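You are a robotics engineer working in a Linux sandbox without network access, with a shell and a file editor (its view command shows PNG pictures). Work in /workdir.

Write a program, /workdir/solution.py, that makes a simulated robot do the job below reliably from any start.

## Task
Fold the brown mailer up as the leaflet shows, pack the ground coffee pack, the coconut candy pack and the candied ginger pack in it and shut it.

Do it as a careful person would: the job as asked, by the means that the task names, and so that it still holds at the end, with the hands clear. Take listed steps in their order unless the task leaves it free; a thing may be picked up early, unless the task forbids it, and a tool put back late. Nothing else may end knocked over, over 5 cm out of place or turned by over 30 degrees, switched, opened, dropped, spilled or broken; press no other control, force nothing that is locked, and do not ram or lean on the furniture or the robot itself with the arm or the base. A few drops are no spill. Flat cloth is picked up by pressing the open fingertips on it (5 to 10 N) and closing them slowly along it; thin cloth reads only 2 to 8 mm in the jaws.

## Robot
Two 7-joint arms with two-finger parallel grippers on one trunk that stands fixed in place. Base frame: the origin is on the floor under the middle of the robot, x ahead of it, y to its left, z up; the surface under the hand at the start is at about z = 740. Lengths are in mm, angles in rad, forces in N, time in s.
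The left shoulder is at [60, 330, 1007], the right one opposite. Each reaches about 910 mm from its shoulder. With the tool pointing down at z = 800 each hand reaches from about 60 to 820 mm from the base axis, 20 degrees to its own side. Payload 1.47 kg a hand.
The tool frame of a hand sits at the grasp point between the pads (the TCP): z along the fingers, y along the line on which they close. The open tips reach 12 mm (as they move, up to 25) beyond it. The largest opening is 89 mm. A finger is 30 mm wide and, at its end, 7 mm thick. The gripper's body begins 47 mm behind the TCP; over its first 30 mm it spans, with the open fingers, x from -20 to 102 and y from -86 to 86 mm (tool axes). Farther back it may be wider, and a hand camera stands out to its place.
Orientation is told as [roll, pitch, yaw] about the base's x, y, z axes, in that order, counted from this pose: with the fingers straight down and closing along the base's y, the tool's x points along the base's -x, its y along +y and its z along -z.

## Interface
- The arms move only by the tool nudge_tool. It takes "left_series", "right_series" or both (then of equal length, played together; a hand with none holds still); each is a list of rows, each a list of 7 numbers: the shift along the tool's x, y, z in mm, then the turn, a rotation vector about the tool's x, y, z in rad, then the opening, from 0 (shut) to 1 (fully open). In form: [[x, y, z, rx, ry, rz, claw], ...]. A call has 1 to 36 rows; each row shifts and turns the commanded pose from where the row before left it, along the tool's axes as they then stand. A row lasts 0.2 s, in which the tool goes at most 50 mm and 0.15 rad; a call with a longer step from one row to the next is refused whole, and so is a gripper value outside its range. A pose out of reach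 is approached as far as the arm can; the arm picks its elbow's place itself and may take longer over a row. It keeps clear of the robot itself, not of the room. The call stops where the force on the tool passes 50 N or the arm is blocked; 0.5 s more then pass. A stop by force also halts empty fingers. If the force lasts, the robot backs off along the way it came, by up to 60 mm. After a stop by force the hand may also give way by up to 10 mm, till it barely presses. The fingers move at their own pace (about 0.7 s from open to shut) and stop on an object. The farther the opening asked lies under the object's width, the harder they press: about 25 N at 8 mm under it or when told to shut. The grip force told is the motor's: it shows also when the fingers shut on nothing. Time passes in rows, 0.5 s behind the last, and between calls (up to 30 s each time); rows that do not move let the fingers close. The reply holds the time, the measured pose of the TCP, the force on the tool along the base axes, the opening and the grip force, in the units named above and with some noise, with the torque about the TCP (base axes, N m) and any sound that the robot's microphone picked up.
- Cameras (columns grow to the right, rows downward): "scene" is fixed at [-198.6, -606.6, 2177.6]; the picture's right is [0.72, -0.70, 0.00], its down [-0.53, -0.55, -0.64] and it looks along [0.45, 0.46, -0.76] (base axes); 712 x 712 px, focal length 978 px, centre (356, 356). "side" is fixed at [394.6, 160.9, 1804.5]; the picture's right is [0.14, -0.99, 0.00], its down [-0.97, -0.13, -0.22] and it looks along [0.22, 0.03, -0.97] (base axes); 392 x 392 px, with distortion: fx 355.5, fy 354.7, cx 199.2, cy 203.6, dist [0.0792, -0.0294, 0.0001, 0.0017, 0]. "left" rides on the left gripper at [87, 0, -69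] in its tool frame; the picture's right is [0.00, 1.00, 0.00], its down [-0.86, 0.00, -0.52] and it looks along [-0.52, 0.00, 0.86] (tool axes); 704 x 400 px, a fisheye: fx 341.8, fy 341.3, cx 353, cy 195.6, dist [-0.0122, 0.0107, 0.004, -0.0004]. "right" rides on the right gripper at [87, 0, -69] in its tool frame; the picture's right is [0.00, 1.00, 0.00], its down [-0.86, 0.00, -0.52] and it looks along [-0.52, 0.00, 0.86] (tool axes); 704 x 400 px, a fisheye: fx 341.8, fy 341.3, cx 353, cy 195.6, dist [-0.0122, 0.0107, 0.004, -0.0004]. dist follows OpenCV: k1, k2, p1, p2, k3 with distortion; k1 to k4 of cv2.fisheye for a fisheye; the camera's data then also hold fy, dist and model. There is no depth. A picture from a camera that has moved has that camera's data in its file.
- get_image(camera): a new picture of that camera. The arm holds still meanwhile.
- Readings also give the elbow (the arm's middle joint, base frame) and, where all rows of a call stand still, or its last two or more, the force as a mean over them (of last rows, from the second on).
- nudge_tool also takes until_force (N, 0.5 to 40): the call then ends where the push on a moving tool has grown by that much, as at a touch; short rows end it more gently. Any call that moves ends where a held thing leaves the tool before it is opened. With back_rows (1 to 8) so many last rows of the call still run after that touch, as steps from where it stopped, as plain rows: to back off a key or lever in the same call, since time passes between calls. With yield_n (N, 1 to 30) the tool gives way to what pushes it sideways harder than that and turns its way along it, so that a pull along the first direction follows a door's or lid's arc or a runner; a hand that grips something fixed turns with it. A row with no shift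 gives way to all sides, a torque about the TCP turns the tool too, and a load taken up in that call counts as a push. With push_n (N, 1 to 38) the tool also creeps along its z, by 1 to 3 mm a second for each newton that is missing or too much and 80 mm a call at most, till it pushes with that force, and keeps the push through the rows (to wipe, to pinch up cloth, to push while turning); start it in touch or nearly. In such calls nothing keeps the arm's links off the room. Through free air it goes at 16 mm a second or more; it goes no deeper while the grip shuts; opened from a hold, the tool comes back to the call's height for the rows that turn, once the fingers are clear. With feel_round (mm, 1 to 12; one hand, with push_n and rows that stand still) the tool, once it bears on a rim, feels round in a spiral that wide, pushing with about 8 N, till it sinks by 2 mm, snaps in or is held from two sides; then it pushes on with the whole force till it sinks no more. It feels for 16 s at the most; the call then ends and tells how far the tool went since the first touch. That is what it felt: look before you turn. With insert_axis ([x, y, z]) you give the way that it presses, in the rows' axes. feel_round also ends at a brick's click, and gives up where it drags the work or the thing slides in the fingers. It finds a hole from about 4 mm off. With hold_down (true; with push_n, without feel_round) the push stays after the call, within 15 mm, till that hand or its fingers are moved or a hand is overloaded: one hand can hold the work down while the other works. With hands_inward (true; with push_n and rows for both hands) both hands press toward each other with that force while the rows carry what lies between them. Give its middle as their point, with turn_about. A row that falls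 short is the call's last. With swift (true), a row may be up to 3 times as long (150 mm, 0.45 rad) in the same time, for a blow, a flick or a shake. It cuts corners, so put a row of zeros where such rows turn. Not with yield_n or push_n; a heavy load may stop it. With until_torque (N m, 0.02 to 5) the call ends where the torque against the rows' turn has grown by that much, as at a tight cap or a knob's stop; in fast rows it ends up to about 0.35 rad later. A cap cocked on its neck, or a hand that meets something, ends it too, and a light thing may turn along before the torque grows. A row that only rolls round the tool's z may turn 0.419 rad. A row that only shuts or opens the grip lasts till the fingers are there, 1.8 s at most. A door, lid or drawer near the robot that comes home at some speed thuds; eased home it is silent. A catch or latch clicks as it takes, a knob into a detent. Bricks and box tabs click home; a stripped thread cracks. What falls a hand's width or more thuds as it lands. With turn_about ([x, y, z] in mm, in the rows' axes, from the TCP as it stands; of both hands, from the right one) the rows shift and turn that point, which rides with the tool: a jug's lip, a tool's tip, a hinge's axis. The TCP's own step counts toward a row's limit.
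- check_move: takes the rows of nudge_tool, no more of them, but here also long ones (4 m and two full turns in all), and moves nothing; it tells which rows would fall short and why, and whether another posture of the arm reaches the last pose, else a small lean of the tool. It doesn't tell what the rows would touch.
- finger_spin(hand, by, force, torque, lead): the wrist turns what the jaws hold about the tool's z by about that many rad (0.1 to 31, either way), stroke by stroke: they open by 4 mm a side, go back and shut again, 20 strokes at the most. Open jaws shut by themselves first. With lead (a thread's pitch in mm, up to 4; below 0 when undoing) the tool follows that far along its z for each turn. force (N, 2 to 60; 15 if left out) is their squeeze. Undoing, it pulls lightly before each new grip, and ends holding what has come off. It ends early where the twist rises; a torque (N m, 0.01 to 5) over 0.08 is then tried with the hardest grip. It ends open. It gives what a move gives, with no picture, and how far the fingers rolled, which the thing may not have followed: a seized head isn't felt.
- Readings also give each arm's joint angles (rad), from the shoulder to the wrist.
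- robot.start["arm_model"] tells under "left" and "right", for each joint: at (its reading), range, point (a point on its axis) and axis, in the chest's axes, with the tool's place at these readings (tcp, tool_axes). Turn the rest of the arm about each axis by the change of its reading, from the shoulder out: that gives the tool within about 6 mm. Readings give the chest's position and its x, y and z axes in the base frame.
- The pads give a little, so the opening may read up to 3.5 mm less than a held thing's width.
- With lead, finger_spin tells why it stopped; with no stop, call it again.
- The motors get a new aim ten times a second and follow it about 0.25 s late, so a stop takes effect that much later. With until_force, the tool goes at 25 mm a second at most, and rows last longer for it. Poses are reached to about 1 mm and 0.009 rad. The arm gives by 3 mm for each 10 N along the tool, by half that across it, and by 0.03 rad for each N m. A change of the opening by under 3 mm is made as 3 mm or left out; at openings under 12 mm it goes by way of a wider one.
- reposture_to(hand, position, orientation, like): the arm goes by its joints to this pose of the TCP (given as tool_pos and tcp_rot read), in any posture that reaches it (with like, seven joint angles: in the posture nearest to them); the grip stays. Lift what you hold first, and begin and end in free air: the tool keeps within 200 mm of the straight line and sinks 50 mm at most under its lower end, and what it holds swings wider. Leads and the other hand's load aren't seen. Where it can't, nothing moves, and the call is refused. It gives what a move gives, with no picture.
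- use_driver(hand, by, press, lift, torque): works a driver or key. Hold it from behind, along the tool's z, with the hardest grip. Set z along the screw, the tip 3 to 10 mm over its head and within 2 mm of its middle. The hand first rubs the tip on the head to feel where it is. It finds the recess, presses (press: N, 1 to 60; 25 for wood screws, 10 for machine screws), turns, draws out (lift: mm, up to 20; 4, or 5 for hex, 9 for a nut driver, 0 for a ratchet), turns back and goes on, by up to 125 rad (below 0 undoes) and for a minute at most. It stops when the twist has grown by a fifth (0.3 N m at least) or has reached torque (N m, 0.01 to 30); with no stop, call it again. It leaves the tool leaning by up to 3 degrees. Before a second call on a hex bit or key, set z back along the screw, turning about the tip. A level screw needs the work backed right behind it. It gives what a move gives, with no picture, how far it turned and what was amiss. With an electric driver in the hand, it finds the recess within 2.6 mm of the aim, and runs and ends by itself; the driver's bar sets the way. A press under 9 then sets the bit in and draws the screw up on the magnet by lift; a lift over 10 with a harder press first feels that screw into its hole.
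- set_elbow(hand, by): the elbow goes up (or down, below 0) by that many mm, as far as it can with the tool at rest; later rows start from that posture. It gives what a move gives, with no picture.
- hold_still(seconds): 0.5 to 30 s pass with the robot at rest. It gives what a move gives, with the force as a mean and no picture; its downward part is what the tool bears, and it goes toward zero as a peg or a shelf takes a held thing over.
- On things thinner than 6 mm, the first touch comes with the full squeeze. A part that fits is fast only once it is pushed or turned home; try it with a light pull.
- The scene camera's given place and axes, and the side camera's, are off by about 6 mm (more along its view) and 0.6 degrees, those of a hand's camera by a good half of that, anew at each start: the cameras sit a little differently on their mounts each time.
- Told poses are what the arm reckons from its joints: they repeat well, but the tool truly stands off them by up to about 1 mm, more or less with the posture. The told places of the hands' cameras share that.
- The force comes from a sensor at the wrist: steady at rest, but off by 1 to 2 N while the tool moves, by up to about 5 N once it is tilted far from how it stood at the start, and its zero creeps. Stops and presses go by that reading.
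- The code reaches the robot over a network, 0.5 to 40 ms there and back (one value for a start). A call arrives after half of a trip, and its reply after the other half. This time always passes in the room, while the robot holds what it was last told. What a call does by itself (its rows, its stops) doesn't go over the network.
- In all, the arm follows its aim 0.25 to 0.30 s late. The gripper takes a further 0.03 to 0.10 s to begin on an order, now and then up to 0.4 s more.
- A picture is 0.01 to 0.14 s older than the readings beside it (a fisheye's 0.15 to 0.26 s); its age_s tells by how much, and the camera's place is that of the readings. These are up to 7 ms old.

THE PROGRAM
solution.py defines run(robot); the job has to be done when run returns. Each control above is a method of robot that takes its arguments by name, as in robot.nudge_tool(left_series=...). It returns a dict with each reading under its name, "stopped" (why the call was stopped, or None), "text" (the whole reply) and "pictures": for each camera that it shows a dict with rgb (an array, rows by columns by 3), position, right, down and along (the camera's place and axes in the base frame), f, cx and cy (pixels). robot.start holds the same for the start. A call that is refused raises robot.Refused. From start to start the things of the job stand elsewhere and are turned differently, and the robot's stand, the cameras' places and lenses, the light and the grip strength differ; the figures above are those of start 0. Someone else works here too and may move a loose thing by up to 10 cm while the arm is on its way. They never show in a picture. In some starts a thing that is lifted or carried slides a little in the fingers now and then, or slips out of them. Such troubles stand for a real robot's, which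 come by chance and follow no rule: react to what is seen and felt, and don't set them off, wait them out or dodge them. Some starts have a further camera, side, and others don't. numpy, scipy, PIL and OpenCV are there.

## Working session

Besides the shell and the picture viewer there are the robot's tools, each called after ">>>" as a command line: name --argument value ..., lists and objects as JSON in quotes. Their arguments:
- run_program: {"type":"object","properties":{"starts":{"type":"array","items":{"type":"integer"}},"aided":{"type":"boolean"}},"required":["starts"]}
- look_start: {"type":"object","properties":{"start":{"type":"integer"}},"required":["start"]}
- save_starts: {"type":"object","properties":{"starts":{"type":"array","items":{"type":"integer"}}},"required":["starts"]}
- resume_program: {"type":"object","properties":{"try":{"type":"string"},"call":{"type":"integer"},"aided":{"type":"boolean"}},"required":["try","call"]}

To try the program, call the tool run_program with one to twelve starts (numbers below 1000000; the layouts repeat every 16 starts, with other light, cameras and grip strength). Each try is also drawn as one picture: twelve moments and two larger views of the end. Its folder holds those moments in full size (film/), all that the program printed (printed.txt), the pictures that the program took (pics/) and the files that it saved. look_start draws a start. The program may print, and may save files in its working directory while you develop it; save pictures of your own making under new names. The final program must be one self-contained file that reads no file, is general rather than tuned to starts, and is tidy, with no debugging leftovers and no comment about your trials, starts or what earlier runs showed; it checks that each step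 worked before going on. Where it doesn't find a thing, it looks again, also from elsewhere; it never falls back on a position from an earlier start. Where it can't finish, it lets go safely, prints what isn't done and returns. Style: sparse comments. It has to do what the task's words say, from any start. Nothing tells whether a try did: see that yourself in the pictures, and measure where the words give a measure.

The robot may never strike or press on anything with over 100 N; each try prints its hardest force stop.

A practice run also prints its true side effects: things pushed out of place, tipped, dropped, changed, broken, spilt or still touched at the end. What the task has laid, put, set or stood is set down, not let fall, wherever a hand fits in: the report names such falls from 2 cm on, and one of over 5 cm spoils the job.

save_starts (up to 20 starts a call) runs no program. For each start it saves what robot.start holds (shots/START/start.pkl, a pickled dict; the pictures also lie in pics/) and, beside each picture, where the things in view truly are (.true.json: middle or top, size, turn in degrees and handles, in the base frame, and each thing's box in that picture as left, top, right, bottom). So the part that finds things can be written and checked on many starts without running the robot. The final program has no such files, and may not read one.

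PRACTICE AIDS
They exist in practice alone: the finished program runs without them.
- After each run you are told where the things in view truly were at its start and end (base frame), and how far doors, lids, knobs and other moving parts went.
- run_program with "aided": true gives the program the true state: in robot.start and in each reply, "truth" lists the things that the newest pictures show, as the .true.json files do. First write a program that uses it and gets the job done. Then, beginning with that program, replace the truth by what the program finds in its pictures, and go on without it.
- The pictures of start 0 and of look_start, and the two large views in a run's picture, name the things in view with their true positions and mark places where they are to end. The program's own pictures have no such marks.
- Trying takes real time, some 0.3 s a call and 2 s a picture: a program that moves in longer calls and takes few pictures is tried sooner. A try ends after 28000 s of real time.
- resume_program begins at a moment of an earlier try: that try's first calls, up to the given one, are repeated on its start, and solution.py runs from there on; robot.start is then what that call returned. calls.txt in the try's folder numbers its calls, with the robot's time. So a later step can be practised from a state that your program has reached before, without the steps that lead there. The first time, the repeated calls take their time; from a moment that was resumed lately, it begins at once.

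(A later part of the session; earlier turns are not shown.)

>>> run_program --starts '[0,1,2,3,5,6,8,9]' --aided true

```text
start 0: the program ran to its end; ended at 908 s after 666 calls; force stops 0; side effects: none; picture: runs/048_start0/film.png
truly, at the start (base frame, mm): brown mailer middle [550.0, 61.0, 741.0], turned -67.0 degrees; ground coffee pack middle [597.0, 452.0, 751.0], turned 20.0 degrees; brown mailer inside top [553.0, 63.0, 743.0], turned -67.0 degrees; coconut candy pack middle [620.0, -225.0, 751.0], turned -167.0 degrees; candied ginger pack middle [812.0, -37.0, 751.0], turned 159.0 degrees; brown mailer right front ear middle [527.0, -81.0, 741.0], turned to -0.0 degrees (shut 90.0, open 0.0); brown mailer left inner wall middle [476.0, 235.0, 741.0], turned to 0.0 degrees (shut 90.0, open 0.0); brown mailer right wall top middle [612.0, -86.0, 741.0], turned to 0.0 degrees (shut 90.0, open 0.0); brown mailer right inner wall middle [624.0, -113.0, 741.0], turned to 0.0 degrees (shut 90.0, open 0.0); brown mailer right outer wall middle [601.0, -59.0, 741.0], turned to -0.0 degrees (shut 90.0, open 0.0); brown mailer front wall middle [478.0, 31.0, 741.0], turned to 0.0 degrees (shut 90.0, open 0.0); brown mailer left wall top middle [487.0, 208.0, 741.0], turned to -0.0 degrees (shut 90.0, open 0.0); brown mailer left outer wall middle [499.0, 181.0, 741.0], turned to -0.0 degrees (shut 90.0, open 0.0); brown mailer left front ear middle [431.0, 143.0, 741.0], turned to -0.0 degrees (shut 90.0, open 0.0); brown mailer left back ear middle [572.0, 203.0, 741.0], turned to 0.0 degrees (shut 90.0, open 0.0); brown mailer left lid wing middle [649.0, 224.0, 741.0], turned to 0.0 degrees (shut 90.0, open 0.0)
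truly, at the end (base frame, mm): brown mailer middle [494.0, 2.0, 741.0], turned -92.0 degrees; ground coffee pack middle [501.0, 61.0, 754.0], turned -93.0 degrees; brown mailer inside top [498.0, 2.0, 743.0], turned -92.0 degrees; coconut candy pack middle [494.0, -56.0, 754.0], turned -93.0 degrees; candied ginger pack middle [498.0, 3.0, 754.0], turned 87.0 degrees; brown mailer right wall top middle [490.0, -98.0, 794.0], turned to 93.1 degrees (shut 90.0, open 0.0); brown mailer left wall top middle [498.0, 102.0, 795.0], turned to 85.0 degrees (shut 90.0, open 0.0); brown mailer right lid wing middle [487.0, -86.0, 786.0], turned to 102.1 degrees (shut 90.0, open 0.0); brown mailer right front ear middle [460.0, -97.0, 767.0], turned to 89.4 degrees (shut 90.0, open 0.0); brown mailer left lid wing middle [494.0, 90.0, 786.0], turned to 102.2 degrees (shut 90.0, open 0.0); brown mailer left front ear middle [469.0, 103.0, 767.0], turned to 89.4 degrees (shut 90.0, open 0.0); brown mailer right outer wall middle [490.0, -102.0, 768.0], turned to 89.5 degrees (shut 90.0, open 0.0); brown mailer right inner wall middle [490.0, -94.0, 768.0], turned to 86.1 degrees (shut 90.0, open 0.0); brown mailer left outer wall middle [498.0, 105.0, 768.0], turned to 89.5 degrees (shut 90.0, open 0.0); brown mailer left inner wall middle [498.0, 98.0, 769.0], turned to 94.2 degrees (shut 90.0, open 0.0); brown mailer right back ear middle [518.0, -99.0, 766.0], turned to 89.4 degrees (shut 90.0, open 0.0)
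truly, parts that move: brown mailer right front ear turns from 90 (shut) to 0 (open) degrees: -0 at the start, -8.9 to 160.4 on the way, 89.4 at the end; brown mailer left inner wall turns from 90 (shut) to 0 (open) degrees: 0 at the start, 0 to 111.3 on the way, 94.2 at the end; brown mailer right wall top turns from 90 (shut) to 0 (open) degrees: 0 at the start, 0 to 98.3 on the way, 93.1 at the end; brown mailer right inner wall turns from 90 (shut) to 0 (open) degrees: 0 at the start, 0 to 111.7 on the way, 86.1 at the end; brown mailer right outer wall turns from 90 (shut) to 0 (open) degrees: -0 at the start, -0 to 90.7 on the way, 89.5 at the end; brown mailer front wall turns from 90 (shut) to 0 (open) degrees: 0 at the start, 0 to 138.9 on the way, 89.5 at the end; brown mailer left wall top turns from 90 (shut) to 0 (open) degrees: -0 at the start, -0.2 to 89.8 on the way, 85 at the end; brown mailer left outer wall turns from 90 (shut) to 0 (open) degrees: -0 at the start, -0.2 to 90.5 on the way, 89.5 at the end
The mailer is packed and shut.

start 1: the program ran to its end; ended at 239 s after 186 calls; force stops 0; side effects: none; picture: runs/048_start1/film.png
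truly, at the start (base frame, mm): brown mailer middle [334.0, -13.0, 741.0], turned -78.0 degrees; ground coffee pack middle [422.0, 334.0, 751.0], turned 89.0 degrees; brown mailer inside top [338.0, -12.0, 743.0], turned -78.0 degrees; coconut candy pack middle [641.0, -224.0, 751.0], turned 40.0 degrees; candied ginger pack middle [380.0, -297.0, 751.0], turned -35.0 degrees; brown mailer left lid wing middle [463.0, 128.0, 741.0], turned to 0.0 degrees (shut 90.0, open 0.0); brown mailer left back ear middle [384.0, 123.0, 741.0], turned to 0.0 degrees (shut 90.0, open 0.0); brown mailer tuck flap middle [557.0, 34.0, 741.0], turned to -0.0 degrees (shut 90.0, open 0.0); brown mailer lid middle [485.0, 19.0, 741.0], turned to -0.0 degrees (shut 90.0, open 0.0); brown mailer left wall top middle [301.0, 144.0, 741.0], turned to 0.0 degrees (shut 90.0, open 0.0); brown mailer left inner wall middle [295.0, 172.0, 741.0], turned to 0.0 degrees (shut 90.0, open 0.0); brown mailer left outer wall middle [307.0, 114.0, 741.0], turned to -0.0 degrees (shut 90.0, open 0.0); brown mailer back wall middle [411.0, 3.0, 741.0], turned to -0.0 degrees (shut 90.0, open 0.0); leaflet middle [768.0, 57.0, 873.0], turned -89.0 degrees; brown mailer right inner wall middle [373.0, -198.0, 741.0], turned to 0.0 degrees (shut 90.0, open 0.0); brown mailer right wall top middle [367.0, -169.0, 741.0], turned to 0.0 degrees (shut 90.0, open 0.0)
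truly, at the end (base frame, mm): brown mailer middle [283.0, -1.0, 741.0], turned -88.0 degrees; ground coffee pack middle [422.0, 334.0, 751.0], turned 89.0 degrees; brown mailer inside top [287.0, -1.0, 743.0], turned -88.0 degrees; coconut candy pack middle [299.0, -420.0, 751.0], turned 40.0 degrees; candied ginger pack middle [399.0, -420.0, 751.0], turned -35.0 degrees; brown mailer back wall middle [361.0, 2.0, 741.0], turned to -0.0 degrees (shut 90.0, open 0.0); brown mailer left back ear middle [355.0, 124.0, 742.0], turned to 0.1 degrees (shut 90.0, open 0.0); brown mailer lid middle [438.0, 5.0, 742.0], turned to 0.0 degrees (shut 90.0, open 0.0); brown mailer left lid wing middle [434.0, 116.0, 742.0], turned to 0.1 degrees (shut 90.0, open 0.0); brown mailer front wall middle [206.0, -4.0, 742.0], turned to 0.0 degrees (shut 90.0, open 0.0); brown mailer left outer wall middle [278.0, 129.0, 742.0], turned to 0.0 degrees (shut 90.0, open 0.0); brown mailer right front ear middle [211.0, -126.0, 742.0], turned to 0.0 degrees (shut 90.0, open 0.0); brown mailer left wall top middle [277.0, 159.0, 742.0], turned to -0.0 degrees (shut 90.0, open 0.0); brown mailer tuck flap middle [510.0, 8.0, 742.0], turned to 0.0 degrees (shut 90.0, open 0.0); brown mailer left inner wall middle [276.0, 188.0, 742.0], turned to -0.0 degrees (shut 90.0, open 0.0); brown mailer right back ear middle [365.0, -120.0, 742.0], turned to 0.0 degrees (shut 90.0, open 0.0)
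truly, parts that move: brown mailer left lid wing turns from 90 (shut) to 0 (open) degrees: 0 at the start, 0 to 0.1 on the way, 0.1 at the end; brown mailer left back ear turns from 90 (shut) to 0 (open) degrees: 0 at the start, 0 to 0.1 on the way, 0.1 at the end; brown mailer tuck flap turns from 90 (shut) to 0 (open) degrees: -0 at the start, -0 to -0 on the way, 0 at the end; brown mailer lid turns from 90 (shut) to 0 (open) degrees: -0 at the start, -0 to -0 on the way, 0 at the end; brown mailer left wall top turns from 90 (shut) to 0 (open) degrees: 0 at the start, 0 to 0 on the way, -0 at the end; brown mailer left inner wall turns from 90 (shut) to 0 (open) degrees: 0 at the start, 0 to 0 on the way, -0 at the end; brown mailer left outer wall turns from 90 (shut) to 0 (open) degrees: -0 at the start, -0 to -0 on the way, 0 at the end; brown mailer back wall turns from 90 (shut) to 0 (open) degrees: -0 at the start, -0 to -0 on the way, -0 at the end
Trying to crease the back wall: right hand out of reach, approached as far as the arm can: row 9 (row 9: the arm would meet the robot's body; short by 5.0 mm and 0.0 rad)
Trying to crease the back wall: right hand out of reach, approached as far as the arm can: row 9 (row 9: the arm would meet the robot's body; short by 5.0 mm and 0.0 rad)
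Trying to crease the back wall: right hand out of reach, approached as far as the arm can: row 9 (row 9: the arm would meet the robot's body; short by 5.0 mm and 0.0 rad)
Not done: crease the back wall, fold the front wall, fold the back wall, fold the left ears, fold the right ears, fold the left side, fold the right side, set the mailer straight, put the coffee pack in, put the coconut pack in, put the ginger pack in, fold the left wing, fold the right wing, crease the tuck flap, shut the lid

start 2: the program ran to its end; ended at 268 s after 243 calls; force stops 0; side effects: none; picture: runs/048_start2/film.png
truly, at the start (base frame, mm): brown mailer middle [614.0, 119.0, 741.0], turned -80.0 degrees; ground coffee pack middle [720.0, 360.0, 751.0], turned 70.0 degrees; brown mailer inside top [618.0, 120.0, 743.0], turned -80.0 degrees; coconut candy pack middle [668.0, -252.0, 751.0], turned 176.0 degrees; candied ginger pack middle [650.0, -348.0, 751.0], turned -26.0 degrees; brown mailer left front ear middle [517.0, 226.0, 741.0], turned to -0.0 degrees (shut 90.0, open 0.0); brown mailer front wall middle [538.0, 105.0, 741.0], turned to 0.0 degrees (shut 90.0, open 0.0); brown mailer left outer wall middle [591.0, 247.0, 741.0], turned to -0.0 degrees (shut 90.0, open 0.0); brown mailer left wall top middle [586.0, 276.0, 741.0], turned to -0.0 degrees (shut 90.0, open 0.0); brown mailer left inner wall middle [581.0, 305.0, 741.0], turned to 0.0 degrees (shut 90.0, open 0.0); brown mailer right front ear middle [561.0, -15.0, 741.0], turned to -0.0 degrees (shut 90.0, open 0.0); brown mailer left back ear middle [668.0, 253.0, 741.0], turned to 0.0 degrees (shut 90.0, open 0.0); brown mailer back wall middle [691.0, 133.0, 741.0],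 turned to -0.0 degrees (shut 90.0, open 0.0); brown mailer right outer wall middle [638.0, -9.0, 741.0], turned to -0.0 degrees (shut 90.0, open 0.0); brown mailer right wall top middle [643.0, -39.0, 741.0], turned to 0.0 degrees (shut 90.0, open 0.0); brown mailer right back ear middle [712.0, 12.0, 741.0], turned to 0.0 degrees (shut 90.0, open 0.0)
truly, at the end (base frame, mm): brown mailer middle [479.0, 28.0, 742.0], turned -89.0 degrees; ground coffee pack middle [503.0, 438.0, 751.0], turned 67.0 degrees; brown mailer inside top [483.0, 28.0, 743.0], turned -89.0 degrees; coconut candy pack middle [511.0, -414.0, 751.0], turned 174.0 degrees; candied ginger pack middle [650.0, -348.0, 751.0], turned -26.0 degrees; brown mailer back wall middle [557.0, 29.0, 742.0], turned to -0.0 degrees (shut 90.0, open 0.0); brown mailer right front ear middle [404.0, -95.0, 742.0], turned to 0.0 degrees (shut 90.0, open 0.0); brown mailer left back ear middle [553.0, 152.0, 742.0], turned to 0.0 degrees (shut 90.0, open 0.0); brown mailer lid middle [633.0, 31.0, 742.0], turned to 0.0 degrees (shut 90.0, open 0.0); brown mailer left lid wing middle [632.0, 142.0, 742.0], turned to 0.0 degrees (shut 90.0, open 0.0); brown mailer front wall middle [401.0, 27.0, 742.0], turned to 0.0 degrees (shut 90.0, open 0.0); brown mailer right outer wall middle [481.0, -102.0, 742.0], turned to 0.0 degrees (shut 90.0, open 0.0); brown mailer left outer wall middle [476.0, 158.0, 742.0], turned to -0.0 degrees (shut 90.0, open 0.0); brown mailer right wall top middle [481.0, -132.0, 742.0], turned to 0.0 degrees (shut 90.0, open 0.0); brown mailer left wall top middle [476.0, 188.0, 741.0], turned to 0.0 degrees (shut 90.0, open 0.0); brown mailer right inner wall middle [482.0, -161.0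, 742.0], turned to 0.0 degrees (shut 90.0, open 0.0)
truly, parts that move: brown mailer left front ear turns from 90 (shut) to 0 (open) degrees: -0 at the start, -0 to -0 on the way, 0 at the end; brown mailer front wall turns from 90 (shut) to 0 (open) degrees: 0 at the start, 0 to 0 on the way, 0 at the end; brown mailer left outer wall turns from 90 (shut) to 0 (open) degrees: -0 at the start, -0 to -0 on the way, -0 at the end; brown mailer left wall top turns from 90 (shut) to 0 (open) degrees: -0 at the start, -0 to -0 on the way, 0 at the end; brown mailer left inner wall turns from 90 (shut) to 0 (open) degrees: 0 at the start, 0 to 0 on the way, 0 at the end; brown mailer right front ear turns from 90 (shut) to 0 (open) degrees: -0 at the start, -0 to -0 on the way, 0 at the end; brown mailer left back ear turns from 90 (shut) to 0 (open) degrees: 0 at the start, 0 to 0 on the way, 0 at the end; brown mailer back wall turns from 90 (shut) to 0 (open) degrees: -0 at the start, -0 to -0 on the way, -0 at the end
Trying to set the coconut pack aside: the coconut pack slipped
Trying to crease the back wall: right hand out of reach, approached as far as the arm can: row 4 (row 4: the arm would meet the robot's body; short by 20.0 mm and 0.052 rad)
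Trying to crease the back wall: right hand out of reach, approached as far as the arm can: row 4 (row 4: the arm would meet the robot's body; short by 21.0 mm and 0.052 rad)
Trying to crease the back wall: right hand out of reach, approached as far as the arm can: row 4 (row 4: the arm would meet the robot's body; short by 23.0 mm and 0.052 rad)
Not done: crease the back wall, fold the front wall, fold the back wall, fold the left ears, fold the right ears, fold the left side, fold the right side, set the mailer straight, put the coffee pack in, put the coconut pack in, put the ginger pack in, fold the left wing, fold the right wing, crease the tuck flap, shut the lid

start 3: the program ran to its end; ended at 106 s after 102 calls; force stops 0; side effects: none; picture: runs/048_start3/film.png
truly, at the start (base frame, mm): brown mailer middle [579.0, -25.0, 741.0], turned -100.0 degrees; ground coffee pack middle [772.0, 155.0, 751.0], turned 94.0 degrees; brown mailer inside top [583.0, -25.0, 743.0], turned -100.0 degrees; coconut candy pack middle [681.0, -295.0, 751.0], turned 81.0 degrees; candied ginger pack middle [760.0, -416.0, 751.0], turned -57.0 degrees; brown mailer left front ear middle [525.0, 109.0, 741.0], turned to -0.0 degrees (shut 90.0, open 0.0); brown mailer front wall middle [502.0, -11.0, 741.0], turned to 0.0 degrees (shut 90.0, open 0.0); brown mailer left outer wall middle [602.0, 103.0, 741.0], turned to -0.0 degrees (shut 90.0, open 0.0); brown mailer left wall top middle [607.0, 133.0, 741.0], turned to -0.0 degrees (shut 90.0, open 0.0); brown mailer left inner wall middle [612.0, 161.0, 741.0], turned to 0.0 degrees (shut 90.0, open 0.0); brown mailer left back ear middle [676.0, 82.0, 741.0], turned to 0.0 degrees (shut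 90.0, open 0.0); brown mailer right front ear middle [481.0, -131.0, 741.0], turned to -0.0 degrees (shut 90.0, open 0.0); brown mailer back wall middle [656.0, -39.0, 741.0], turned to -0.0 degrees (shut 90.0, open 0.0); brown mailer right outer wall middle [555.0, -153.0, 741.0], turned to -0.0 degrees (shut 90.0, open 0.0); brown mailer left lid wing middle [751.0, 57.0, 741.0], turned to 0.0 degrees (shut 90.0, open 0.0); brown mailer right wall top middle [550.0, -182.0, 741.0], turned to 0.0 degrees (shut 90.0, open 0.0)
truly, at the end (base frame, mm): brown mailer middle [579.0, -25.0, 741.0], turned -100.0 degrees; ground coffee pack middle [543.0, 419.0, 751.0], turned 94.0 degrees; brown mailer inside top [583.0, -25.0, 743.0], turned -100.0 degrees; coconut candy pack middle [544.0, -421.0, 751.0], turned 80.0 degrees; candied ginger pack middle [760.0, -416.0, 751.0], turned -57.0 degrees; brown mailer right inner wall middle [545.0, -211.0, 741.0], turned to 0.0 degrees (shut 90.0, open 0.0); brown mailer right wall top middle [550.0, -182.0, 741.0], turned to 0.0 degrees (shut 90.0, open 0.0); brown mailer right outer wall middle [555.0, -153.0, 741.0], turned to -0.0 degrees (shut 90.0, open 0.0); brown mailer right back ear middle [632.0, -159.0, 741.0], turned to 0.0 degrees (shut 90.0, open 0.0); brown mailer right front ear middle [481.0, -131.0, 741.0], turned to -0.0 degrees (shut 90.0, open 0.0); brown mailer right lid wing middle [712.0, -162.0, 741.0], turned to 0.0 degrees (shut 90.0, open 0.0); brown mailer back wall middle [656.0, -39.0, 741.0], turned to -0.0 degrees (shut 90.0, open 0.0); brown mailer front wall middle [502.0, -11.0, 741.0], turned to 0.0 degrees (shut 90.0, open 0.0); brown mailer lid middle [731.0, -52.0, 741.0], turned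 to -0.0 degrees (shut 90.0, open 0.0); brown mailer tuck flap middle [802.0, -65.0, 741.0], turned to -0.0 degrees (shut 90.0, open 0.0); brown mailer left front ear middle [525.0, 109.0, 741.0], turned to -0.0 degrees (shut 90.0, open 0.0)
truly, parts that move: brown mailer left front ear turns from 90 (shut) to 0 (open) degrees: -0 at the start, -0 to -0 on the way, -0 at the end; brown mailer front wall turns from 90 (shut) to 0 (open) degrees: 0 at the start, 0 to 0 on the way, 0 at the end; brown mailer left outer wall turns from 90 (shut) to 0 (open) degrees: -0 at the start, -0 to -0 on the way, -0 at the end; brown mailer left wall top turns from 90 (shut) to 0 (open) degrees: -0 at the start, -0 to -0 on the way, -0 at the end; brown mailer left inner wall turns from 90 (shut) to 0 (open) degrees: 0 at the start, 0 to 0 on the way, 0 at the end; brown mailer left back ear turns from 90 (shut) to 0 (open) degrees: 0 at the start, 0 to 0 on the way, 0 at the end; brown mailer right front ear turns from 90 (shut) to 0 (open) degrees: -0 at the start, -0 to -0 on the way, -0 at the end; brown mailer back wall turns from 90 (shut) to 0 (open) degrees: -0 at the start, -0 to -0 on the way, -0 at the end
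Trying to set the ginger pack aside: right hand out of reach, approached as far as the arm can: row 1 (row 1: joint 7 at its end (1 is at the shoulder); short by 13.0 mm and 0.122 rad)
Trying to set the ginger pack aside: right hand out of reach, approached as far as the arm can: row 1 (row 1: joint 7 at its end (1 is at the shoulder); short by 18.0 mm and 0.122 rad)
Trying to set the ginger pack aside: right hand out of reach, approached as far as the arm can: row 1 (row 1: joint 7 at its end (1 is at the shoulder); short by 18.0 mm and 0.122 rad)
Not done: set the ginger pack aside, bring the blank to the edge, set up the cameras, crease the back wall, fold the front wall, fold the back wall, fold the left ears, fold the right ears, fold the left side, fold the right side, set the mailer straight, put the coffee pack in, put the coconut pack in, put the ginger pack in, fold the left wing, fold the right wing, crease the tuck flap, shut the lid

start 5: the program ran to its end; ended at 1010 s after 751 calls; force stops 0; side effects: none; picture: runs/048_start5/film.png
truly, at the start (base frame, mm): brown mailer middle [612.0, 123.0, 741.0], turned 13.0 degrees; ground coffee pack middle [626.0, 475.0, 751.0], turned -90.0 degrees; brown mailer inside top [611.0, 127.0, 743.0], turned 13.0 degrees; coconut candy pack middle [710.0, -220.0, 751.0], turned 70.0 degrees; candied ginger pack middle [638.0, -69.0, 751.0], turned -73.0 degrees; brown mailer left lid wing middle [469.0, 249.0, 741.0], turned to 0.0 degrees (shut 90.0, open 0.0); brown mailer left back ear middle [476.0, 170.0, 741.0], turned to 0.0 degrees (shut 90.0, open 0.0); brown mailer lid middle [577.0, 274.0, 741.0], turned to -0.0 degrees (shut 90.0, open 0.0); brown mailer tuck flap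 middle [561.0, 345.0, 741.0], turned to -0.0 degrees (shut 90.0, open 0.0); brown mailer back wall middle [594.0, 200.0, 741.0], turned to -0.0 degrees (shut 90.0, open 0.0); brown mailer left front ear middle [510.0, 21.0, 741.0], turned to -0.0 degrees (shut 90.0, open 0.0); brown mailer left outer wall middle [486.0, 94.0, 741.0], turned to -0.0 degrees (shut 90.0, open 0.0); brown mailer left wall top middle [456.0, 87.0, 741.0], turned to -0.0 degrees (shut 90.0, open 0.0); brown mailer left inner wall middle [428.0, 81.0, 741.0], turned to -0.0 degrees (shut 90.0, open 0.0); brown mailer right lid wing middle [685.0, 300.0, 741.0], turned to 0.0 degrees (shut 90.0, open 0.0); brown mailer front wall middle [630.0, 48.0, 741.0], turned to 0.0 degrees (shut 90.0, open 0.0)
truly, at the end (base frame, mm): brown mailer middle [483.0, 21.0, 741.0], turned -84.0 degrees; ground coffee pack middle [500.0, 459.0, 751.0], turned -90.0 degrees; brown mailer inside top [487.0, 22.0, 743.0], turned -84.0 degrees; coconut candy pack middle [498.0, -419.0, 751.0], turned 70.0 degrees; candied ginger pack middle [601.0, 460.0, 751.0], turned -73.0 degrees; brown mailer tuck flap middle [591.0, 34.0, 908.0], turned to 0.0 degrees (shut 90.0, open 0.0); brown mailer left lid wing middle [555.0, 141.0, 839.0], turned to 0.1 degrees (shut 90.0, open 0.0); brown mailer right lid wing middle [580.0, -80.0, 840.0], turned to 1.4 degrees (shut 90.0, open 0.0); brown mailer lid middle [567.0, 31.0, 839.0], turned to 0.6 degrees (shut 90.0, open 0.0); brown mailer left front ear middle [414.0, 136.0, 766.0], turned to -0.8 degrees (shut 90.0, open 0.0); brown mailer right front ear middle [441.0, -107.0, 766.0], turned to -0.8 degrees (shut 90.0, open 0.0); brown mailer front wall middle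 [428.0, 15.0, 767.0], turned to 81.6 degrees (shut 90.0, open 0.0); brown mailer left back ear middle [510.0, 125.0, 773.0], turned to 89.6 degrees (shut 90.0, open 0.0); brown mailer left wall top middle [464.0, 180.0, 742.0], turned to -0.1 degrees (shut 90.0, open 0.0); brown mailer left inner wall middle [461.0, 209.0, 742.0], turned to 0.1 degrees (shut 90.0, open 0.0); brown mailer left outer wall middle [468.0, 150.0, 742.0], turned to 0.0 degrees (shut 90.0, open 0.0)
truly, parts that move: brown mailer left lid wing turns from 90 (shut) to 0 (open) degrees: 0 at the start, 0 to 0.1 on the way, 0.1 at the end; brown mailer left back ear turns from 90 (shut) to 0 (open) degrees: 0 at the start, -8.6 to 154 on the way, 89.6 at the end; brown mailer lid turns from 90 (shut) to 0 (open) degrees: -0 at the start, -0 to 6.5 on the way, 0.6 at the end; brown mailer tuck flap turns from 90 (shut) to 0 (open) degrees: -0 at the start, -0 to -0 on the way, 0 at the end; brown mailer back wall turns from 90 (shut) to 0 (open) degrees: -0 at the start, -0 to 140.2 on the way, 70.6 at the end; brown mailer left front ear turns from 90 (shut) to 0 (open) degrees: -0 at the start, -8.6 to -0 on the way, -0.8 at the end; brown mailer left outer wall turns from 90 (shut) to 0 (open) degrees: -0 at the start, -0.1 to 2 on the way, 0 at the end; brown mailer left wall top turns from 90 (shut) to 0 (open) degrees: -0 at the start, -0.2 to -0 on the way, -0.1 at the end
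Trying to bring the blank to the edge: the blank could not be brought to the edge
Trying to fold the left ears: left hand out of reach, approached as far as the arm can: row 2 (row 2: joint 1, 5 at its end (1 is at the shoulder); short by 30.0 mm and 0.122 rad)
Trying to fold the left ears: left hand out of reach, approached as far as the arm can: row 25 (row 25: joint 1 at its end (1 is at the shoulder); short by 4.0 mm and 0.035 rad)
Trying to fold the left ears: left hand out of reach, approached as far as the arm can: row 2 (row 2: joint 1, 5 at its end (1 is at the shoulder); short by 28.0 mm and 0.122 rad)
Not done: fold the left ears, fold the right ears, fold the left side, fold the right side, set the mailer straight, put the coffee pack in, put the coconut pack in, put the ginger pack in, fold the left wing, fold the right wing, crease the tuck flap, shut the lid

start 6: the program ran to its end; ended at 1842 s after 1389 calls; force stops 0; side effects: none; picture: runs/048_start6/film.png
truly, at the start (base frame, mm): brown mailer middle [685.0, -60.0, 741.0], turned 104.0 degrees; ground coffee pack middle [687.0, 341.0, 751.0], turned 26.0 degrees; brown mailer inside top [682.0, -61.0, 743.0], turned 104.0 degrees; coconut candy pack middle [880.0, -351.0, 751.0], turned -165.0 degrees; candied ginger pack middle [668.0, -361.0, 751.0], turned -4.0 degrees; brown mailer right lid wing middle [508.0, 10.0, 741.0], turned to 0.0 degrees (shut 90.0, open 0.0); brown mailer right back ear middle [582.0, 40.0, 741.0], turned to 0.0 degrees (shut 90.0, open 0.0); brown mailer right inner wall middle [640.0, 123.0, 741.0], turned to 0.0 degrees (shut 90.0, open 0.0); brown mailer right wall top middle [647.0, 95.0, 741.0], turned to 0.0 degrees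 (shut 90.0, open 0.0); brown mailer tuck flap middle [465.0, -115.0, 741.0], turned to -0.0 degrees (shut 90.0, open 0.0); brown mailer right outer wall middle [654.0, 66.0, 741.0], turned to -0.0 degrees (shut 90.0, open 0.0); brown mailer lid middle [535.0, -98.0, 741.0], turned to -0.0 degrees (shut 90.0, open 0.0); brown mailer left lid wing middle [562.0, -206.0, 741.0], turned to 0.0 degrees (shut 90.0, open 0.0); brown mailer back wall middle [610.0, -79.0, 741.0], turned to -0.0 degrees (shut 90.0, open 0.0); brown mailer right front ear middle [730.0, 77.0, 741.0], turned to -0.0 degrees (shut 90.0, open 0.0); brown mailer left back ear middle [640.0, -198.0, 741.0], turned to 0.0 degrees (shut 90.0, open 0.0)
truly, at the end (base frame, mm): brown mailer middle [596.0, -9.0, 741.0], turned -91.0 degrees; ground coffee pack middle [603.0, 47.0, 754.0], turned -90.0 degrees; brown mailer inside top [600.0, -9.0, 743.0], turned -91.0 degrees; coconut candy pack middle [601.0, -66.0, 754.0], turned -91.0 degrees; candied ginger pack middle [599.0, -11.0, 754.0], turned 90.0 degrees; brown mailer tuck flap middle [651.0, -10.0, 917.0], turned to 0.0 degrees (shut 90.0, open 0.0); brown mailer left lid wing middle [631.0, 78.0, 846.0], turned to 102.0 degrees (shut 90.0, open 0.0); brown mailer lid middle [649.0, -10.0, 844.0], turned to -1.1 degrees (shut 90.0, open 0.0); brown mailer right lid wing middle [629.0, -98.0, 846.0], turned to 102.0 degrees (shut 90.0, open 0.0); brown mailer left wall top middle [597.0, 91.0, 795.0], turned to 75.0 degrees (shut 90.0, open 0.0); brown mailer left inner wall middle [597.0, 87.0, 771.0], turned to 104.0 degrees (shut 90.0, open 0.0); brown mailer left front ear middle [568.0, 91.0, 766.0], turned to 89.5 degrees (shut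 90.0, open 0.0); brown mailer left outer wall middle [597.0, 94.0, 768.0], turned to 89.7 degrees (shut 90.0, open 0.0); brown mailer right wall top middle [595.0, -110.0, 794.0], turned to 93.2 degrees (shut 90.0, open 0.0); brown mailer left back ear middle [626.0, 90.0, 767.0], turned to 89.5 degrees (shut 90.0, open 0.0); brown mailer back wall middle [647.0, -10.0, 768.0], turned to 89.7 degrees (shut 90.0, open 0.0)
truly, parts that move: brown mailer right lid wing turns from 90 (shut) to 0 (open) degrees: 0 at the start, 0 to 172 on the way, 102 at the end; brown mailer right back ear turns from 90 (shut) to 0 (open) degrees: 0 at the start, -1.2 to 153.4 on the way, 89.4 at the end; brown mailer right inner wall turns from 90 (shut) to 0 (open) degrees: 0 at the start, 0 to 112.3 on the way, 86 at the end; brown mailer right wall top turns from 90 (shut) to 0 (open) degrees: 0 at the start, 0 to 98.5 on the way, 93.2 at the end; brown mailer tuck flap turns from 90 (shut) to 0 (open) degrees: -0 at the start, -0 to -0 on the way, 0 at the end; brown mailer right outer wall turns from 90 (shut) to 0 (open) degrees: -0 at the start, -0 to 90.7 on the way, 89.5 at the end; brown mailer lid turns from 90 (shut) to 0 (open) degrees: -0 at the start, -4.7 to 6.4 on the way, -1.1 at the end; brown mailer left lid wing turns from 90 (shut) to 0 (open) degrees: 0 at the start, 0 to 172 on the way, 102 at the end
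Trying to bring the blank to the edge: the blank could not be brought to the edge
Trying to bring the blank to the edge: the blank could not be brought to the edge
Trying to crease the tuck flap: right hand out of reach, approached as far as the arm can: row 6 (row 6: joint 1 at its end (1 is at the shoulder); short by 12.0 mm and 0.0 rad)
Trying to crease the tuck flap: right hand out of reach, approached as far as the arm can: row 6 (row 6: joint 1 at its end (1 is at the shoulder); short by 9.0 mm and 0.0 rad)
Trying to crease the tuck flap: right hand out of reach, approached as far as the arm can: row 6 (row 6: joint 1 at its end (1 is at the shoulder); short by 6.0 mm and 0.0 rad)
Not done: crease the tuck flap, shut the lid

start 8: the program ran to its end; ended at 840 s after 648 calls; force stops 0; side effects: none; picture: runs/048_start8/film.png
truly, at the start (base frame, mm): brown mailer middle [604.0, -128.0, 741.0], turned -128.0 degrees; ground coffee pack middle [624.0, 220.0, 751.0], turned -49.0 degrees; brown mailer inside top [607.0, -131.0, 743.0], turned -128.0 degrees; coconut candy pack middle [612.0, -358.0, 751.0], turned 166.0 degrees; candied ginger pack middle [644.0, -491.0, 751.0], turned -43.0 degrees; brown mailer front wall middle [543.0, -81.0, 741.0], turned to 0.0 degrees (shut 90.0, open 0.0); brown mailer left front ear middle [618.0, 15.0, 741.0], turned to -0.0 degrees (shut 90.0, open 0.0); brown mailer right front ear middle [469.0, -178.0, 741.0], turned to -0.0 degrees (shut 90.0, open 0.0); brown mailer left outer wall middle [684.0, -25.0, 741.0], turned to -0.0 degrees (shut 90.0, open 0.0); brown mailer left wall top middle [702.0, -2.0, 741.0], turned to 0.0 degrees (shut 90.0, open 0.0); brown mailer right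 inner wall middle [489.0, -278.0, 741.0], turned to 0.0 degrees (shut 90.0, open 0.0); brown mailer left inner wall middle [720.0, 21.0, 741.0], turned to 0.0 degrees (shut 90.0, open 0.0); brown mailer right wall top middle [506.0, -255.0, 741.0], turned to 0.0 degrees (shut 90.0, open 0.0); brown mailer right outer wall middle [525.0, -231.0, 741.0], turned to -0.0 degrees (shut 90.0, open 0.0); brown mailer back wall middle [666.0, -176.0, 741.0], turned to -0.0 degrees (shut 90.0, open 0.0); brown mailer left back ear middle [739.0, -78.0, 741.0], turned to 0.0 degrees (shut 90.0, open 0.0)
truly, at the end (base frame, mm): brown mailer middle [454.0, -2.0, 741.0], turned -102.0 degrees; ground coffee pack middle [503.0, 421.0, 751.0], turned -49.0 degrees; brown mailer inside top [458.0, -3.0, 743.0], turned -102.0 degrees; coconut candy pack middle [502.0, -459.0, 751.0], turned 165.0 degrees; candied ginger pack middle [644.0, -491.0, 751.0], turned -43.0 degrees; brown mailer tuck flap middle [508.0, -14.0, 917.0], turned to 0.0 degrees (shut 90.0, open 0.0); brown mailer right lid wing middle [482.0, -122.0, 845.0], turned to 1.3 degrees (shut 90.0, open 0.0); brown mailer left lid wing middle [528.0, 95.0, 845.0], turned to 7.3 degrees (shut 90.0, open 0.0); brown mailer lid middle [506.0, -13.0, 844.0], turned to -0.8 degrees (shut 90.0, open 0.0); brown mailer left wall top middle [475.0, 96.0, 794.0], turned to 92.5 degrees (shut 90.0, open 0.0); brown mailer right inner wall middle [423.0, -141.0, 776.0], turned to 66.3 degrees (shut 90.0, open 0.0); brown mailer right front ear middle [404.0, -94.0, 766.0], turned to 87.5 degrees (shut 90.0, open 0.0); brown mailer left front ear middle [447.0, 102.0, 766.0], turned to 89.4 degrees (shut 90.0, open 0.0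); brown mailer left inner wall middle [474.0, 92.0, 769.0], turned to 86.8 degrees (shut 90.0, open 0.0); brown mailer left outer wall middle [476.0, 99.0, 768.0], turned to 89.5 degrees (shut 90.0, open 0.0); brown mailer right back ear middle [461.0, -107.0, 767.0], turned to 85.6 degrees (shut 90.0, open 0.0)
truly, parts that move: brown mailer front wall turns from 90 (shut) to 0 (open) degrees: 0 at the start, 0 to 139 on the way, 91.3 at the end; brown mailer left front ear turns from 90 (shut) to 0 (open) degrees: -0 at the start, -8.9 to 159.2 on the way, 89.4 at the end; brown mailer right front ear turns from 90 (shut) to 0 (open) degrees: -0 at the start, -8.9 to 160.9 on the way, 87.5 at the end; brown mailer left outer wall turns from 90 (shut) to 0 (open) degrees: -0 at the start, -0.2 to 90.5 on the way, 89.5 at the end; brown mailer left wall top turns from 90 (shut) to 0 (open) degrees: 0 at the start, -0.3 to 94.7 on the way, 92.5 at the end; brown mailer right inner wall turns from 90 (shut) to 0 (open) degrees: 0 at the start, 0 to 115.6 on the way, 66.3 at the end; brown mailer left inner wall turns from 90 (shut) to 0 (open) degrees: 0 at the start, -3.6 to 110.9 on the way, 86.8 at the end; brown mailer right wall top turns from 90 (shut) to 0 (open) degrees: 0 at the start, 0 to 98 on the way, 54 at the end
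Trying to fold the left side: stopped in row 6 (left hand): the arm was blocked (forearm on something outside); the commanded pose is now the measured one
Trying to fold the left side: stopped in row 6 (left hand): the arm was blocked (forearm on something outside); the commanded pose is now the measured one
Trying to fold the right side: the right top stands at 70 degrees only
Trying to fold the right side: nothing bears under the fingers
Trying to fold the right side: nothing bears under the fingers
Not done: fold the right side, set the mailer straight, put the coffee pack in, put the coconut pack in, put the ginger pack in, fold the left wing, fold the right wing, crease the tuck flap, shut the lid

start 9: the program ran to its end; ended at 1398 s after 1072 calls; force stops 0; side effects: none; picture: runs/048_start9/film.png
truly, at the start (base frame, mm): brown mailer middle [650.0, -45.0, 741.0], turned 89.0 degrees; ground coffee pack middle [547.0, 319.0, 751.0], turned 15.0 degrees; brown mailer inside top [646.0, -45.0, 743.0], turned 89.0 degrees; coconut candy pack middle [457.0, -234.0, 751.0], turned -149.0 degrees; candied ginger pack middle [655.0, -343.0, 751.0], turned 124.0 degrees; brown mailer left lid wing middle [493.0, -154.0, 741.0], turned to 0.0 degrees (shut 90.0, open 0.0); brown mailer left back ear middle [571.0, -166.0, 741.0], turned to 0.0 degrees (shut 90.0, open 0.0); brown mailer right lid wing middle [496.0, 68.0, 741.0], turned to 0.0 degrees (shut 90.0, open 0.0); brown mailer left inner wall middle [647.0, -234.0, 741.0], turned to 0.0 degrees (shut 90.0, open 0.0); brown mailer left wall top middle [647.0, -205.0, 741.0], turned to -0.0 degrees (shut 90.0, open 0.0); brown mailer left outer wall middle [648.0, -175.0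, 741.0], turned to -0.0 degrees (shut 90.0, open 0.0); brown mailer right back ear middle [575.0, 78.0, 741.0], turned to 0.0 degrees (shut 90.0, open 0.0); brown mailer tuck flap middle [422.0, -42.0, 741.0], turned to -0.0 degrees (shut 90.0, open 0.0); brown mailer lid middle [495.0, -43.0, 741.0], turned to -0.0 degrees (shut 90.0, open 0.0); brown mailer back wall middle [571.0, -44.0, 741.0], turned to -0.0 degrees (shut 90.0, open 0.0); brown mailer right outer wall middle [652.0, 85.0, 741.0], turned to -0.0 degrees (shut 90.0, open 0.0)
truly, at the end (base frame, mm): brown mailer middle [450.0, 9.0, 741.0], turned -91.0 degrees; ground coffee pack middle [455.0, 66.0, 754.0], turned -91.0 degrees; brown mailer inside top [454.0, 9.0, 743.0], turned -91.0 degrees; coconut candy pack middle [455.0, -48.0, 754.0], turned -91.0 degrees; candied ginger pack middle [456.0, 7.0, 754.0], turned -91.0 degrees; brown mailer left wall top middle [451.0, 109.0, 794.0], turned to 94.8 degrees (shut 90.0, open 0.0); brown mailer right wall top middle [449.0, -91.0, 794.0], turned to 93.2 degrees (shut 90.0, open 0.0); brown mailer left front ear middle [422.0, 110.0, 767.0], turned to 89.4 degrees (shut 90.0, open 0.0); brown mailer right front ear middle [419.0, -91.0, 767.0], turned to 89.4 degrees (shut 90.0, open 0.0); brown mailer left outer wall middle [451.0, 113.0, 768.0], turned to 89.5 degrees (shut 90.0, open 0.0); brown mailer left lid wing middle [452.0, 98.0, 773.0], turned to 99.4 degrees (shut 90.0, open 0.0); brown mailer left inner wall middle [451.0, 106.0, 768.0], turned to 84.4 degrees (shut 90.0, open 0.0); brown mailer right lid wing middle [450.0, -79.0, 773.0], turned to 102.1 degrees (shut 90.0, open 0.0); brown mailer right outer wall middle [449.0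, -94.0, 768.0], turned to 89.5 degrees (shut 90.0, open 0.0); brown mailer right inner wall middle [449.0, -87.0, 768.0], turned to 86.0 degrees (shut 90.0, open 0.0); brown mailer left back ear middle [480.0, 109.0, 766.0], turned to 89.5 degrees (shut 90.0, open 0.0)
truly, parts that move: brown mailer left lid wing turns from 90 (shut) to 0 (open) degrees: 0 at the start, 0 to 172 on the way, 99.4 at the end; brown mailer left back ear turns from 90 (shut) to 0 (open) degrees: 0 at the start, -9.3 to 156.1 on the way, 89.5 at the end; brown mailer right lid wing turns from 90 (shut) to 0 (open) degrees: 0 at the start, 0 to 172 on the way, 102.1 at the end; brown mailer left inner wall turns from 90 (shut) to 0 (open) degrees: 0 at the start, 0 to 111.9 on the way, 84.4 at the end; brown mailer left wall top turns from 90 (shut) to 0 (open) degrees: -0 at the start, -0.2 to 94.8 on the way, 94.8 at the end; brown mailer left outer wall turns from 90 (shut) to 0 (open) degrees: -0 at the start, -0.2 to 90.5 on the way, 89.5 at the end; brown mailer right back ear turns from 90 (shut) to 0 (open) degrees: 0 at the start, -1 to 155.1 on the way, 89.4 at the end; brown mailer tuck flap turns from 90 (shut) to 0 (open) degrees: -0 at the start, -0 to 114.9 on the way, 88.2 at the end
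Trying to bring the blank to the edge: the blank could not be brought to the edge
Trying to fold the right side: something is in the way
Trying to fold the right side: something is in the way
Trying to crease the tuck flap: something is in the way
The mailer is packed and shut.
```

```bash
cd /workdir; ls runs | tail -9; for s in 5 9; do echo "== $s"; grep -E "slide_to_edge|look.* mailer|=====" runs/048_start$s/log.txt | sed -n '6,46p' | cut -c1-170; done
```

```text
047_start7
048_start0
048_start1
048_start2
048_start3
048_start5
048_start6
048_start8
048_start9
== 5
[46] ===== set the ginger pack aside t=62 edge 429 clicks 0
[77] ===== bring the blank to the edge t=104 edge 429 clicks 0
[81] look15 mailer x2 share 0.93 [612.5 121.7] 13.1  ERR [ 0.2 -1.6] 0.1 TRUE  tilt 0
[91] slide_to_edge:871 t=121 l:[-116.8  -71.5    2.2] F[2.4 0.8 5.4] w90.4 | [556.0, 42.0, 741.0] -12.0 0 
[98] look16 mailer x2 share 0.91 [555.3  40.2] -11.8  ERR [-0.4 -1. ] -0.1 TRUE  tilt 0
[108] slide_to_edge:871 t=143 l:[-37.9  43.9   2.1] F[-0.9  0.   7. ] w90.4 | [543.0, 25.0, 741.0] -23.0 0 
[115] look17 mailer x2 share 0.93 [541.8  24.7] -23.0  ERR [-0.1 -0.7] 0.1 TRUE  tilt 0
[124] slide_to_edge:871 t=166 l:[-26.1  64.    2.6] F[-1.7 -0.1  8.9] w89.6 | [540.0, 22.0, 741.0] -34.0 0 
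[130] look18 mailer x2 share 0.90 [540.8  21.6] -33.9  ERR [ 0.2 -0.8] 0.0 TRUE  tilt 0
[139] slide_to_edge:871 t=186 l:[-26.1  66.    2.9] F[-1.2 -1.6  8.4] w89.2 | [540.0, 24.0, 741.0] -42.0 0 
[145] look19 mailer x2 share 0.89 [540.8  23. ] -42.3  ERR [ 0.4 -0.8] -0.1 TRUE  tilt 0
[154] slide_to_edge:871 t=206 l:[-28.4  64.1   2.8] F[-1.6 -1.6 10.5] w89.2 | [539.0, 24.0, 741.0] -47.0 0 
[160] look20 mailer x2 share 0.85 [540.1  23.7] -47.1  ERR [ 0.1 -0.3] 0.2 TRUE  tilt 0
[169] slide_to_edge:871 t=227 l:[-33.5  60.    2.7] F[-3.4 -0.8 11.1] w89.2 | [534.0, 23.0, 741.0] -52.0 0 
[175] look21 mailer x2 share 0.84 [534.6  21.7] -51.4  ERR [ 0.2 -1.1] 0.0 TRUE  tilt 0
[184] slide_to_edge:871 t=247 l:[-36.7  63.1   2.5] F[-0.8 -0.8  9.2] w89.2 | [528.0, 21.0, 741.0] -56.0 0 
[190] look22 mailer x2 share 0.86 [528.3  20.1] -55.6  ERR [-0.1 -0.9] -0.0 TRUE  tilt 0
[199] slide_to_edge:871 t=266 l:[-39.4  66.1   2.8] F[-1.9 -0.8  9.4] w89.2 | [526.0, 21.0, 741.0] -60.0 0 
[205] look23 mailer x2 share 0.87 [525.9  19.8] -59.5  ERR [-0.  -0.9] 0.4 TRUE  tilt 0
[214] slide_to_edge:871 t=285 l:[-43.1  65.3   2.7] F[-1.1 -1.   8.9] w89.2 | [522.0, 20.0, 741.0] -62.0 0 
[220] look24 mailer x2 share 0.85 [522.   19.5] -62.3  ERR [ 0.1 -0.8] 0.0 TRUE  tilt 0
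[230] slide_to_edge:871 t=305 l:[-47.1  67.7   1.9] F[-1.1  1.1  7.9] w90.4 | [516.0, 19.0, 741.0] -66.0 0 
[237] look25 mailer x2 share 0.85 [516.2  18.4] -65.8  ERR [ 0.2 -0.8] 0.2 TRUE  tilt 0
[247] slide_to_edge:871 t=326 l:[-50.4  71.3   2. ] F[-2.3  1.   8.3] w90.4 | [512.0, 20.0, 741.0] -69.0 0 
[254] look26 mailer x2 share 0.86 [512.3  18.4] -68.5  ERR [ 0.3 -1.6] 0.0 TRUE  tilt 0
[263] slide_to_edge:871 t=345 l:[-51.1  71.8   2.5] F[-1.6 -0.7  8.8] w89.9 | [508.0, 20.0, 741.0] -71.0 0 
[269] look27 mailer x2 share 0.84 [508.2  17.6] -71.0  ERR [ 0.3 -2.3] 0.3 TRUE  tilt 0
[279] slide_to_edge:871 t=364 l:[-54.9  74.2   2.1] F[-1.1 -0.1  8.6] w90.4 | [507.0, 20.0, 741.0] -72.0 0 
[286] look28 mailer x2 share 0.83 [506.1  18.1] -71.9  ERR [ 0.3 -2.3] 0.3 TRUE  tilt 0
[297] slide_to_edge:871 t=384 l:[-54.9  74.6   2.4] F[-0.5 -0.8  8.4] w89.9 | [504.0, 21.0, 741.0] -74.0 0 
[303] look29 mailer x2 share 0.82 [504.3  18.9] -73.2  ERR [ 0.2 -2.2] 0.5 TRUE  tilt 0 USED TRUTH
[313] slide_to_edge:871 t=403 l:[-54.   74.1   2.3] F[-2.4 -0.   8.5] w89.9 | [502.0, 21.0, 741.0] -75.0 0 
[319] look30 mailer x2 share 0.85 [501.7  18.9] -74.9  ERR [ 0.1 -2.1] 0.2 TRUE  tilt 0
[329] slide_to_edge:871 t=421 l:[-56.6  75.    2.5] F[-1.9 -2.5 11.5] w89.2 | [501.0, 22.0, 741.0] -76.0 0 
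[331] TROUBLE the blank could not be brought to the edge ['slide_to_edge:874']
[346] look31 mailer x2 share 0.86 [501.1  19.9] -76.0  ERR [-0.2 -2.1] 0.2 TRUE  tilt 0
[350] look32 mailer x2 share 0.88 [500.9  20. ] -76.1  ERR [-0.3 -2.1] 0.1 TRUE  tilt 0
[359] slide_to_edge:871 t=448 l:[-57.8  75.9   2.5] F[-1.2 -1.   9.2] w89.6 | [500.0, 22.0, 741.0] -77.0 0 
[365] look33 mailer x2 share 0.83 [499.8  20.4] -77.2  ERR [ 0.2 -2.2] 0.2 TRUE  tilt 0
[375] slide_to_edge:871 t=466 l:[-59.2  75.9   2.4] F[-2.  -0.5 10. ] w89.9 | [498.0, 23.0, 741.0] -79.0 0 
[381] look34 mailer x2 share 0.86 [497.6  21.2] -78.3  ERR [-0.  -2.1] 0.3 TRUE  tilt 0
== 9
[30] ===== set the ginger pack aside t=36 edge 379 clicks 0
[30] ===== bring the blank to the edge t=36 edge 379 clicks 0
[34] look8 mailer x2 share 0.96 [652.3 -43.8] 88.8  ERR [2.7 1.2] -0.4 TRUE  tilt 0 USED TRUTH
[45] slide_to_edge:871 t=54 r:[ 39.1 182.4   3. ] F[-0.7 -3.2  8.2] w89.7 | [546.0, -64.0, 742.0] 58.0 0 
[51] look9 mailer x2 share 0.93 [547.3 -62.5] 57.6  ERR [2.2 0.9] -0.2 TRUE  tilt 0
[61] slide_to_edge:871 t=77 l:[17.8 86.8  2.5] F[-1.2 -0.4  8.1] w90.0 | [541.0, -47.0, 741.0] 52.0 0 
[68] look10 mailer x2 share 0.95 [544.  -46.4] 51.8  ERR [2.7 1.1] -0.3 TRUE  tilt 0 USED TRUTH
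[78] slide_to_edge:871 t=100 l:[12.8 77.9  2.4] F[-0.1  0.1  7.4] w90.3 | [540.0, -34.0, 741.0] 48.0 0 
[85] look11 mailer x2 share 0.92 [541.3 -32.7] 47.9  ERR [2.6 1.4] -0.3 TRUE  tilt 0 USED TRUTH
[95] slide_to_edge:871 t=122 l:[11.3 77.4  2.2] F[-1.8  0.7  7.8] w90.9 | [538.0, -21.0, 741.0] 44.0 0 
[102] look12 mailer x2 share 0.90 [540.8 -19.4] 43.6  ERR [2.9 1.4] -0.4 TRUE  tilt 0 USED TRUTH
[112] slide_to_edge:871 t=143 l:[-58.1  31.7   2.6] F[ 2.5 -1.   8.4] w90.0 | [512.0, -45.0, 741.0] 36.0 0 
[118] look13 mailer x2 share 0.88 [513.5 -44.1] 36.0  ERR [1.8 0.6] -0.4 TRUE  tilt 0
[127] slide_to_edge:871 t=162 l:[-41.4  18.4   2.7] F[ 2.9 -0.   7.8] w90.0 | [502.0, -57.0, 741.0] 33.0 0 
[134] look14 mailer x2 share 0.89 [502.6 -55.7] 32.3  ERR [1.8 1. ] -0.5 TRUE  tilt 0
[143] slide_to_edge:871 t=181 r:[-34.9  14.2   2.9] F[ 2.5 -0.7  5.9] w89.7 | [481.0, -69.0, 741.0] 28.0 0 
[149] look15 mailer x2 share 0.92 [482.2 -67.5] 27.0  ERR [1.6 1.2] -0.3 TRUE  tilt 0
[158] slide_to_edge:871 t=200 r:[-16.7   7.    2.7] F[ 2.5 -0.7  8.1] w89.7 | [467.0, -80.0, 741.0] 24.0 0 
[164] look16 mailer x2 share 0.91 [467.  -79.1] 23.1  ERR [0.7 0.9] -0.6 TRUE  tilt 0
[173] slide_to_edge:871 t=219 r:[-1.8  7.5  2.5] F[ 1.7 -1.3  7.5] w89.1 | [458.0, -86.0, 741.0] 21.0 0 
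[179] look17 mailer x2 share 0.93 [459.4 -85.1] 20.6  ERR [1.1 1. ] -0.4 TRUE  tilt 0
[188] slide_to_edge:871 t=239 r:[ 7.4 12.5  2.8] F[ 1.9 -0.4  8.2] w89.7 | [451.0, -90.0, 741.0] 19.0 0 
[194] look18 mailer x2 share 0.92 [451.6 -89.4] 18.4  ERR [1.3 0.9] -0.6 TRUE  tilt 0
[204] slide_to_edge:871 t=260 r:[15.2 16.5  2.6] F[ 1.  -0.7  7.8] w90.0 | [448.0, -90.0, 741.0] 17.0 0 
[211] look19 mailer x2 share 0.92 [448.8 -89.3] 16.7  ERR [1.5 1. ] -0.6 TRUE  tilt 0
[221] slide_to_edge:871 t=281 r:[ 75.5 -72.4   2.9] F[0.9 3.  8.3] w89.7 | [443.0, -98.0, 741.0] 0.0 0 
[227] look20 mailer x2 share 0.94 [444.3 -97. ] -0.6  ERR [1.3 1.3] -0.5 TRUE  tilt 0
[237] slide_to_edge:871 t=302 r:[ 60.1 -48.5   1.5] F[2.6 1.6 6.7] w90.3 | [423.0, -89.0, 741.0] -24.0 0 
[244] look21 mailer x2 share 0.95 [423.9 -87. ] -24.3  ERR [1.1 1.8] -0.5 TRUE  tilt 0 USED TRUTH
[255] slide_to_edge:871 t=328 l:[ 58.5 100.2   3.1] F[-1.5 -1.4 11.7] w89.7 | [439.0, -55.0, 742.0] -40.0 0 
[261] look22 mailer x2 share 0.97 [440.6 -53.5] -40.0  ERR [1.2 1.5] -0.4 TRUE  tilt 0
[270] slide_to_edge:871 t=348 l:[29.1 74.6  2.9] F[-1.7 -1.2  9. ] w89.1 | [443.0, -43.0, 741.0] -44.0 0 
[276] look23 mailer x2 share 0.93 [444.2 -41.2] -44.7  ERR [1.4 1.8] -0.6 TRUE  tilt 0 USED TRUTH
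[285] slide_to_edge:871 t=369 l:[24.4 73.4  3.1] F[-1.6 -0.7  8.7] w89.7 | [448.0, -31.0, 741.0] -48.0 0 
[287] TROUBLE the blank could not be brought to the edge ['slide_to_edge:874']
[302] look24 mailer x2 share 0.92 [449.8 -29.3] -48.8  ERR [1.8 1.7] -0.6 TRUE  tilt 0 USED TRUTH
[306] look25 mailer x2 share 0.93 [449.9 -29.5] -48.8  ERR [2.  1.4] -0.7 TRUE  tilt 0 USED TRUTH
[315] slide_to_edge:871 t=398 l:[-32.1 122.6   3.2] F[-1.7 -1.4  8.9] w89.1 | [453.0, -3.0, 742.0] -74.0 0 
[321] look26 mailer x2 share 0.89 [454.4  -0.7] -74.2  ERR [1.  1.7] -0.3 TRUE  tilt 0
[331] slide_to_edge:871 t=418 l:[-65.6  76.    2.7] F[-0.9 -0.9  9.2] w90.0 | [445.0, 3.0, 742.0] -79.0 0 
[337] look27 mailer x2 share 0.90 [446.7   4.8] -79.2  ERR [1.6 1.6] -0.3 TRUE  tilt 0
```

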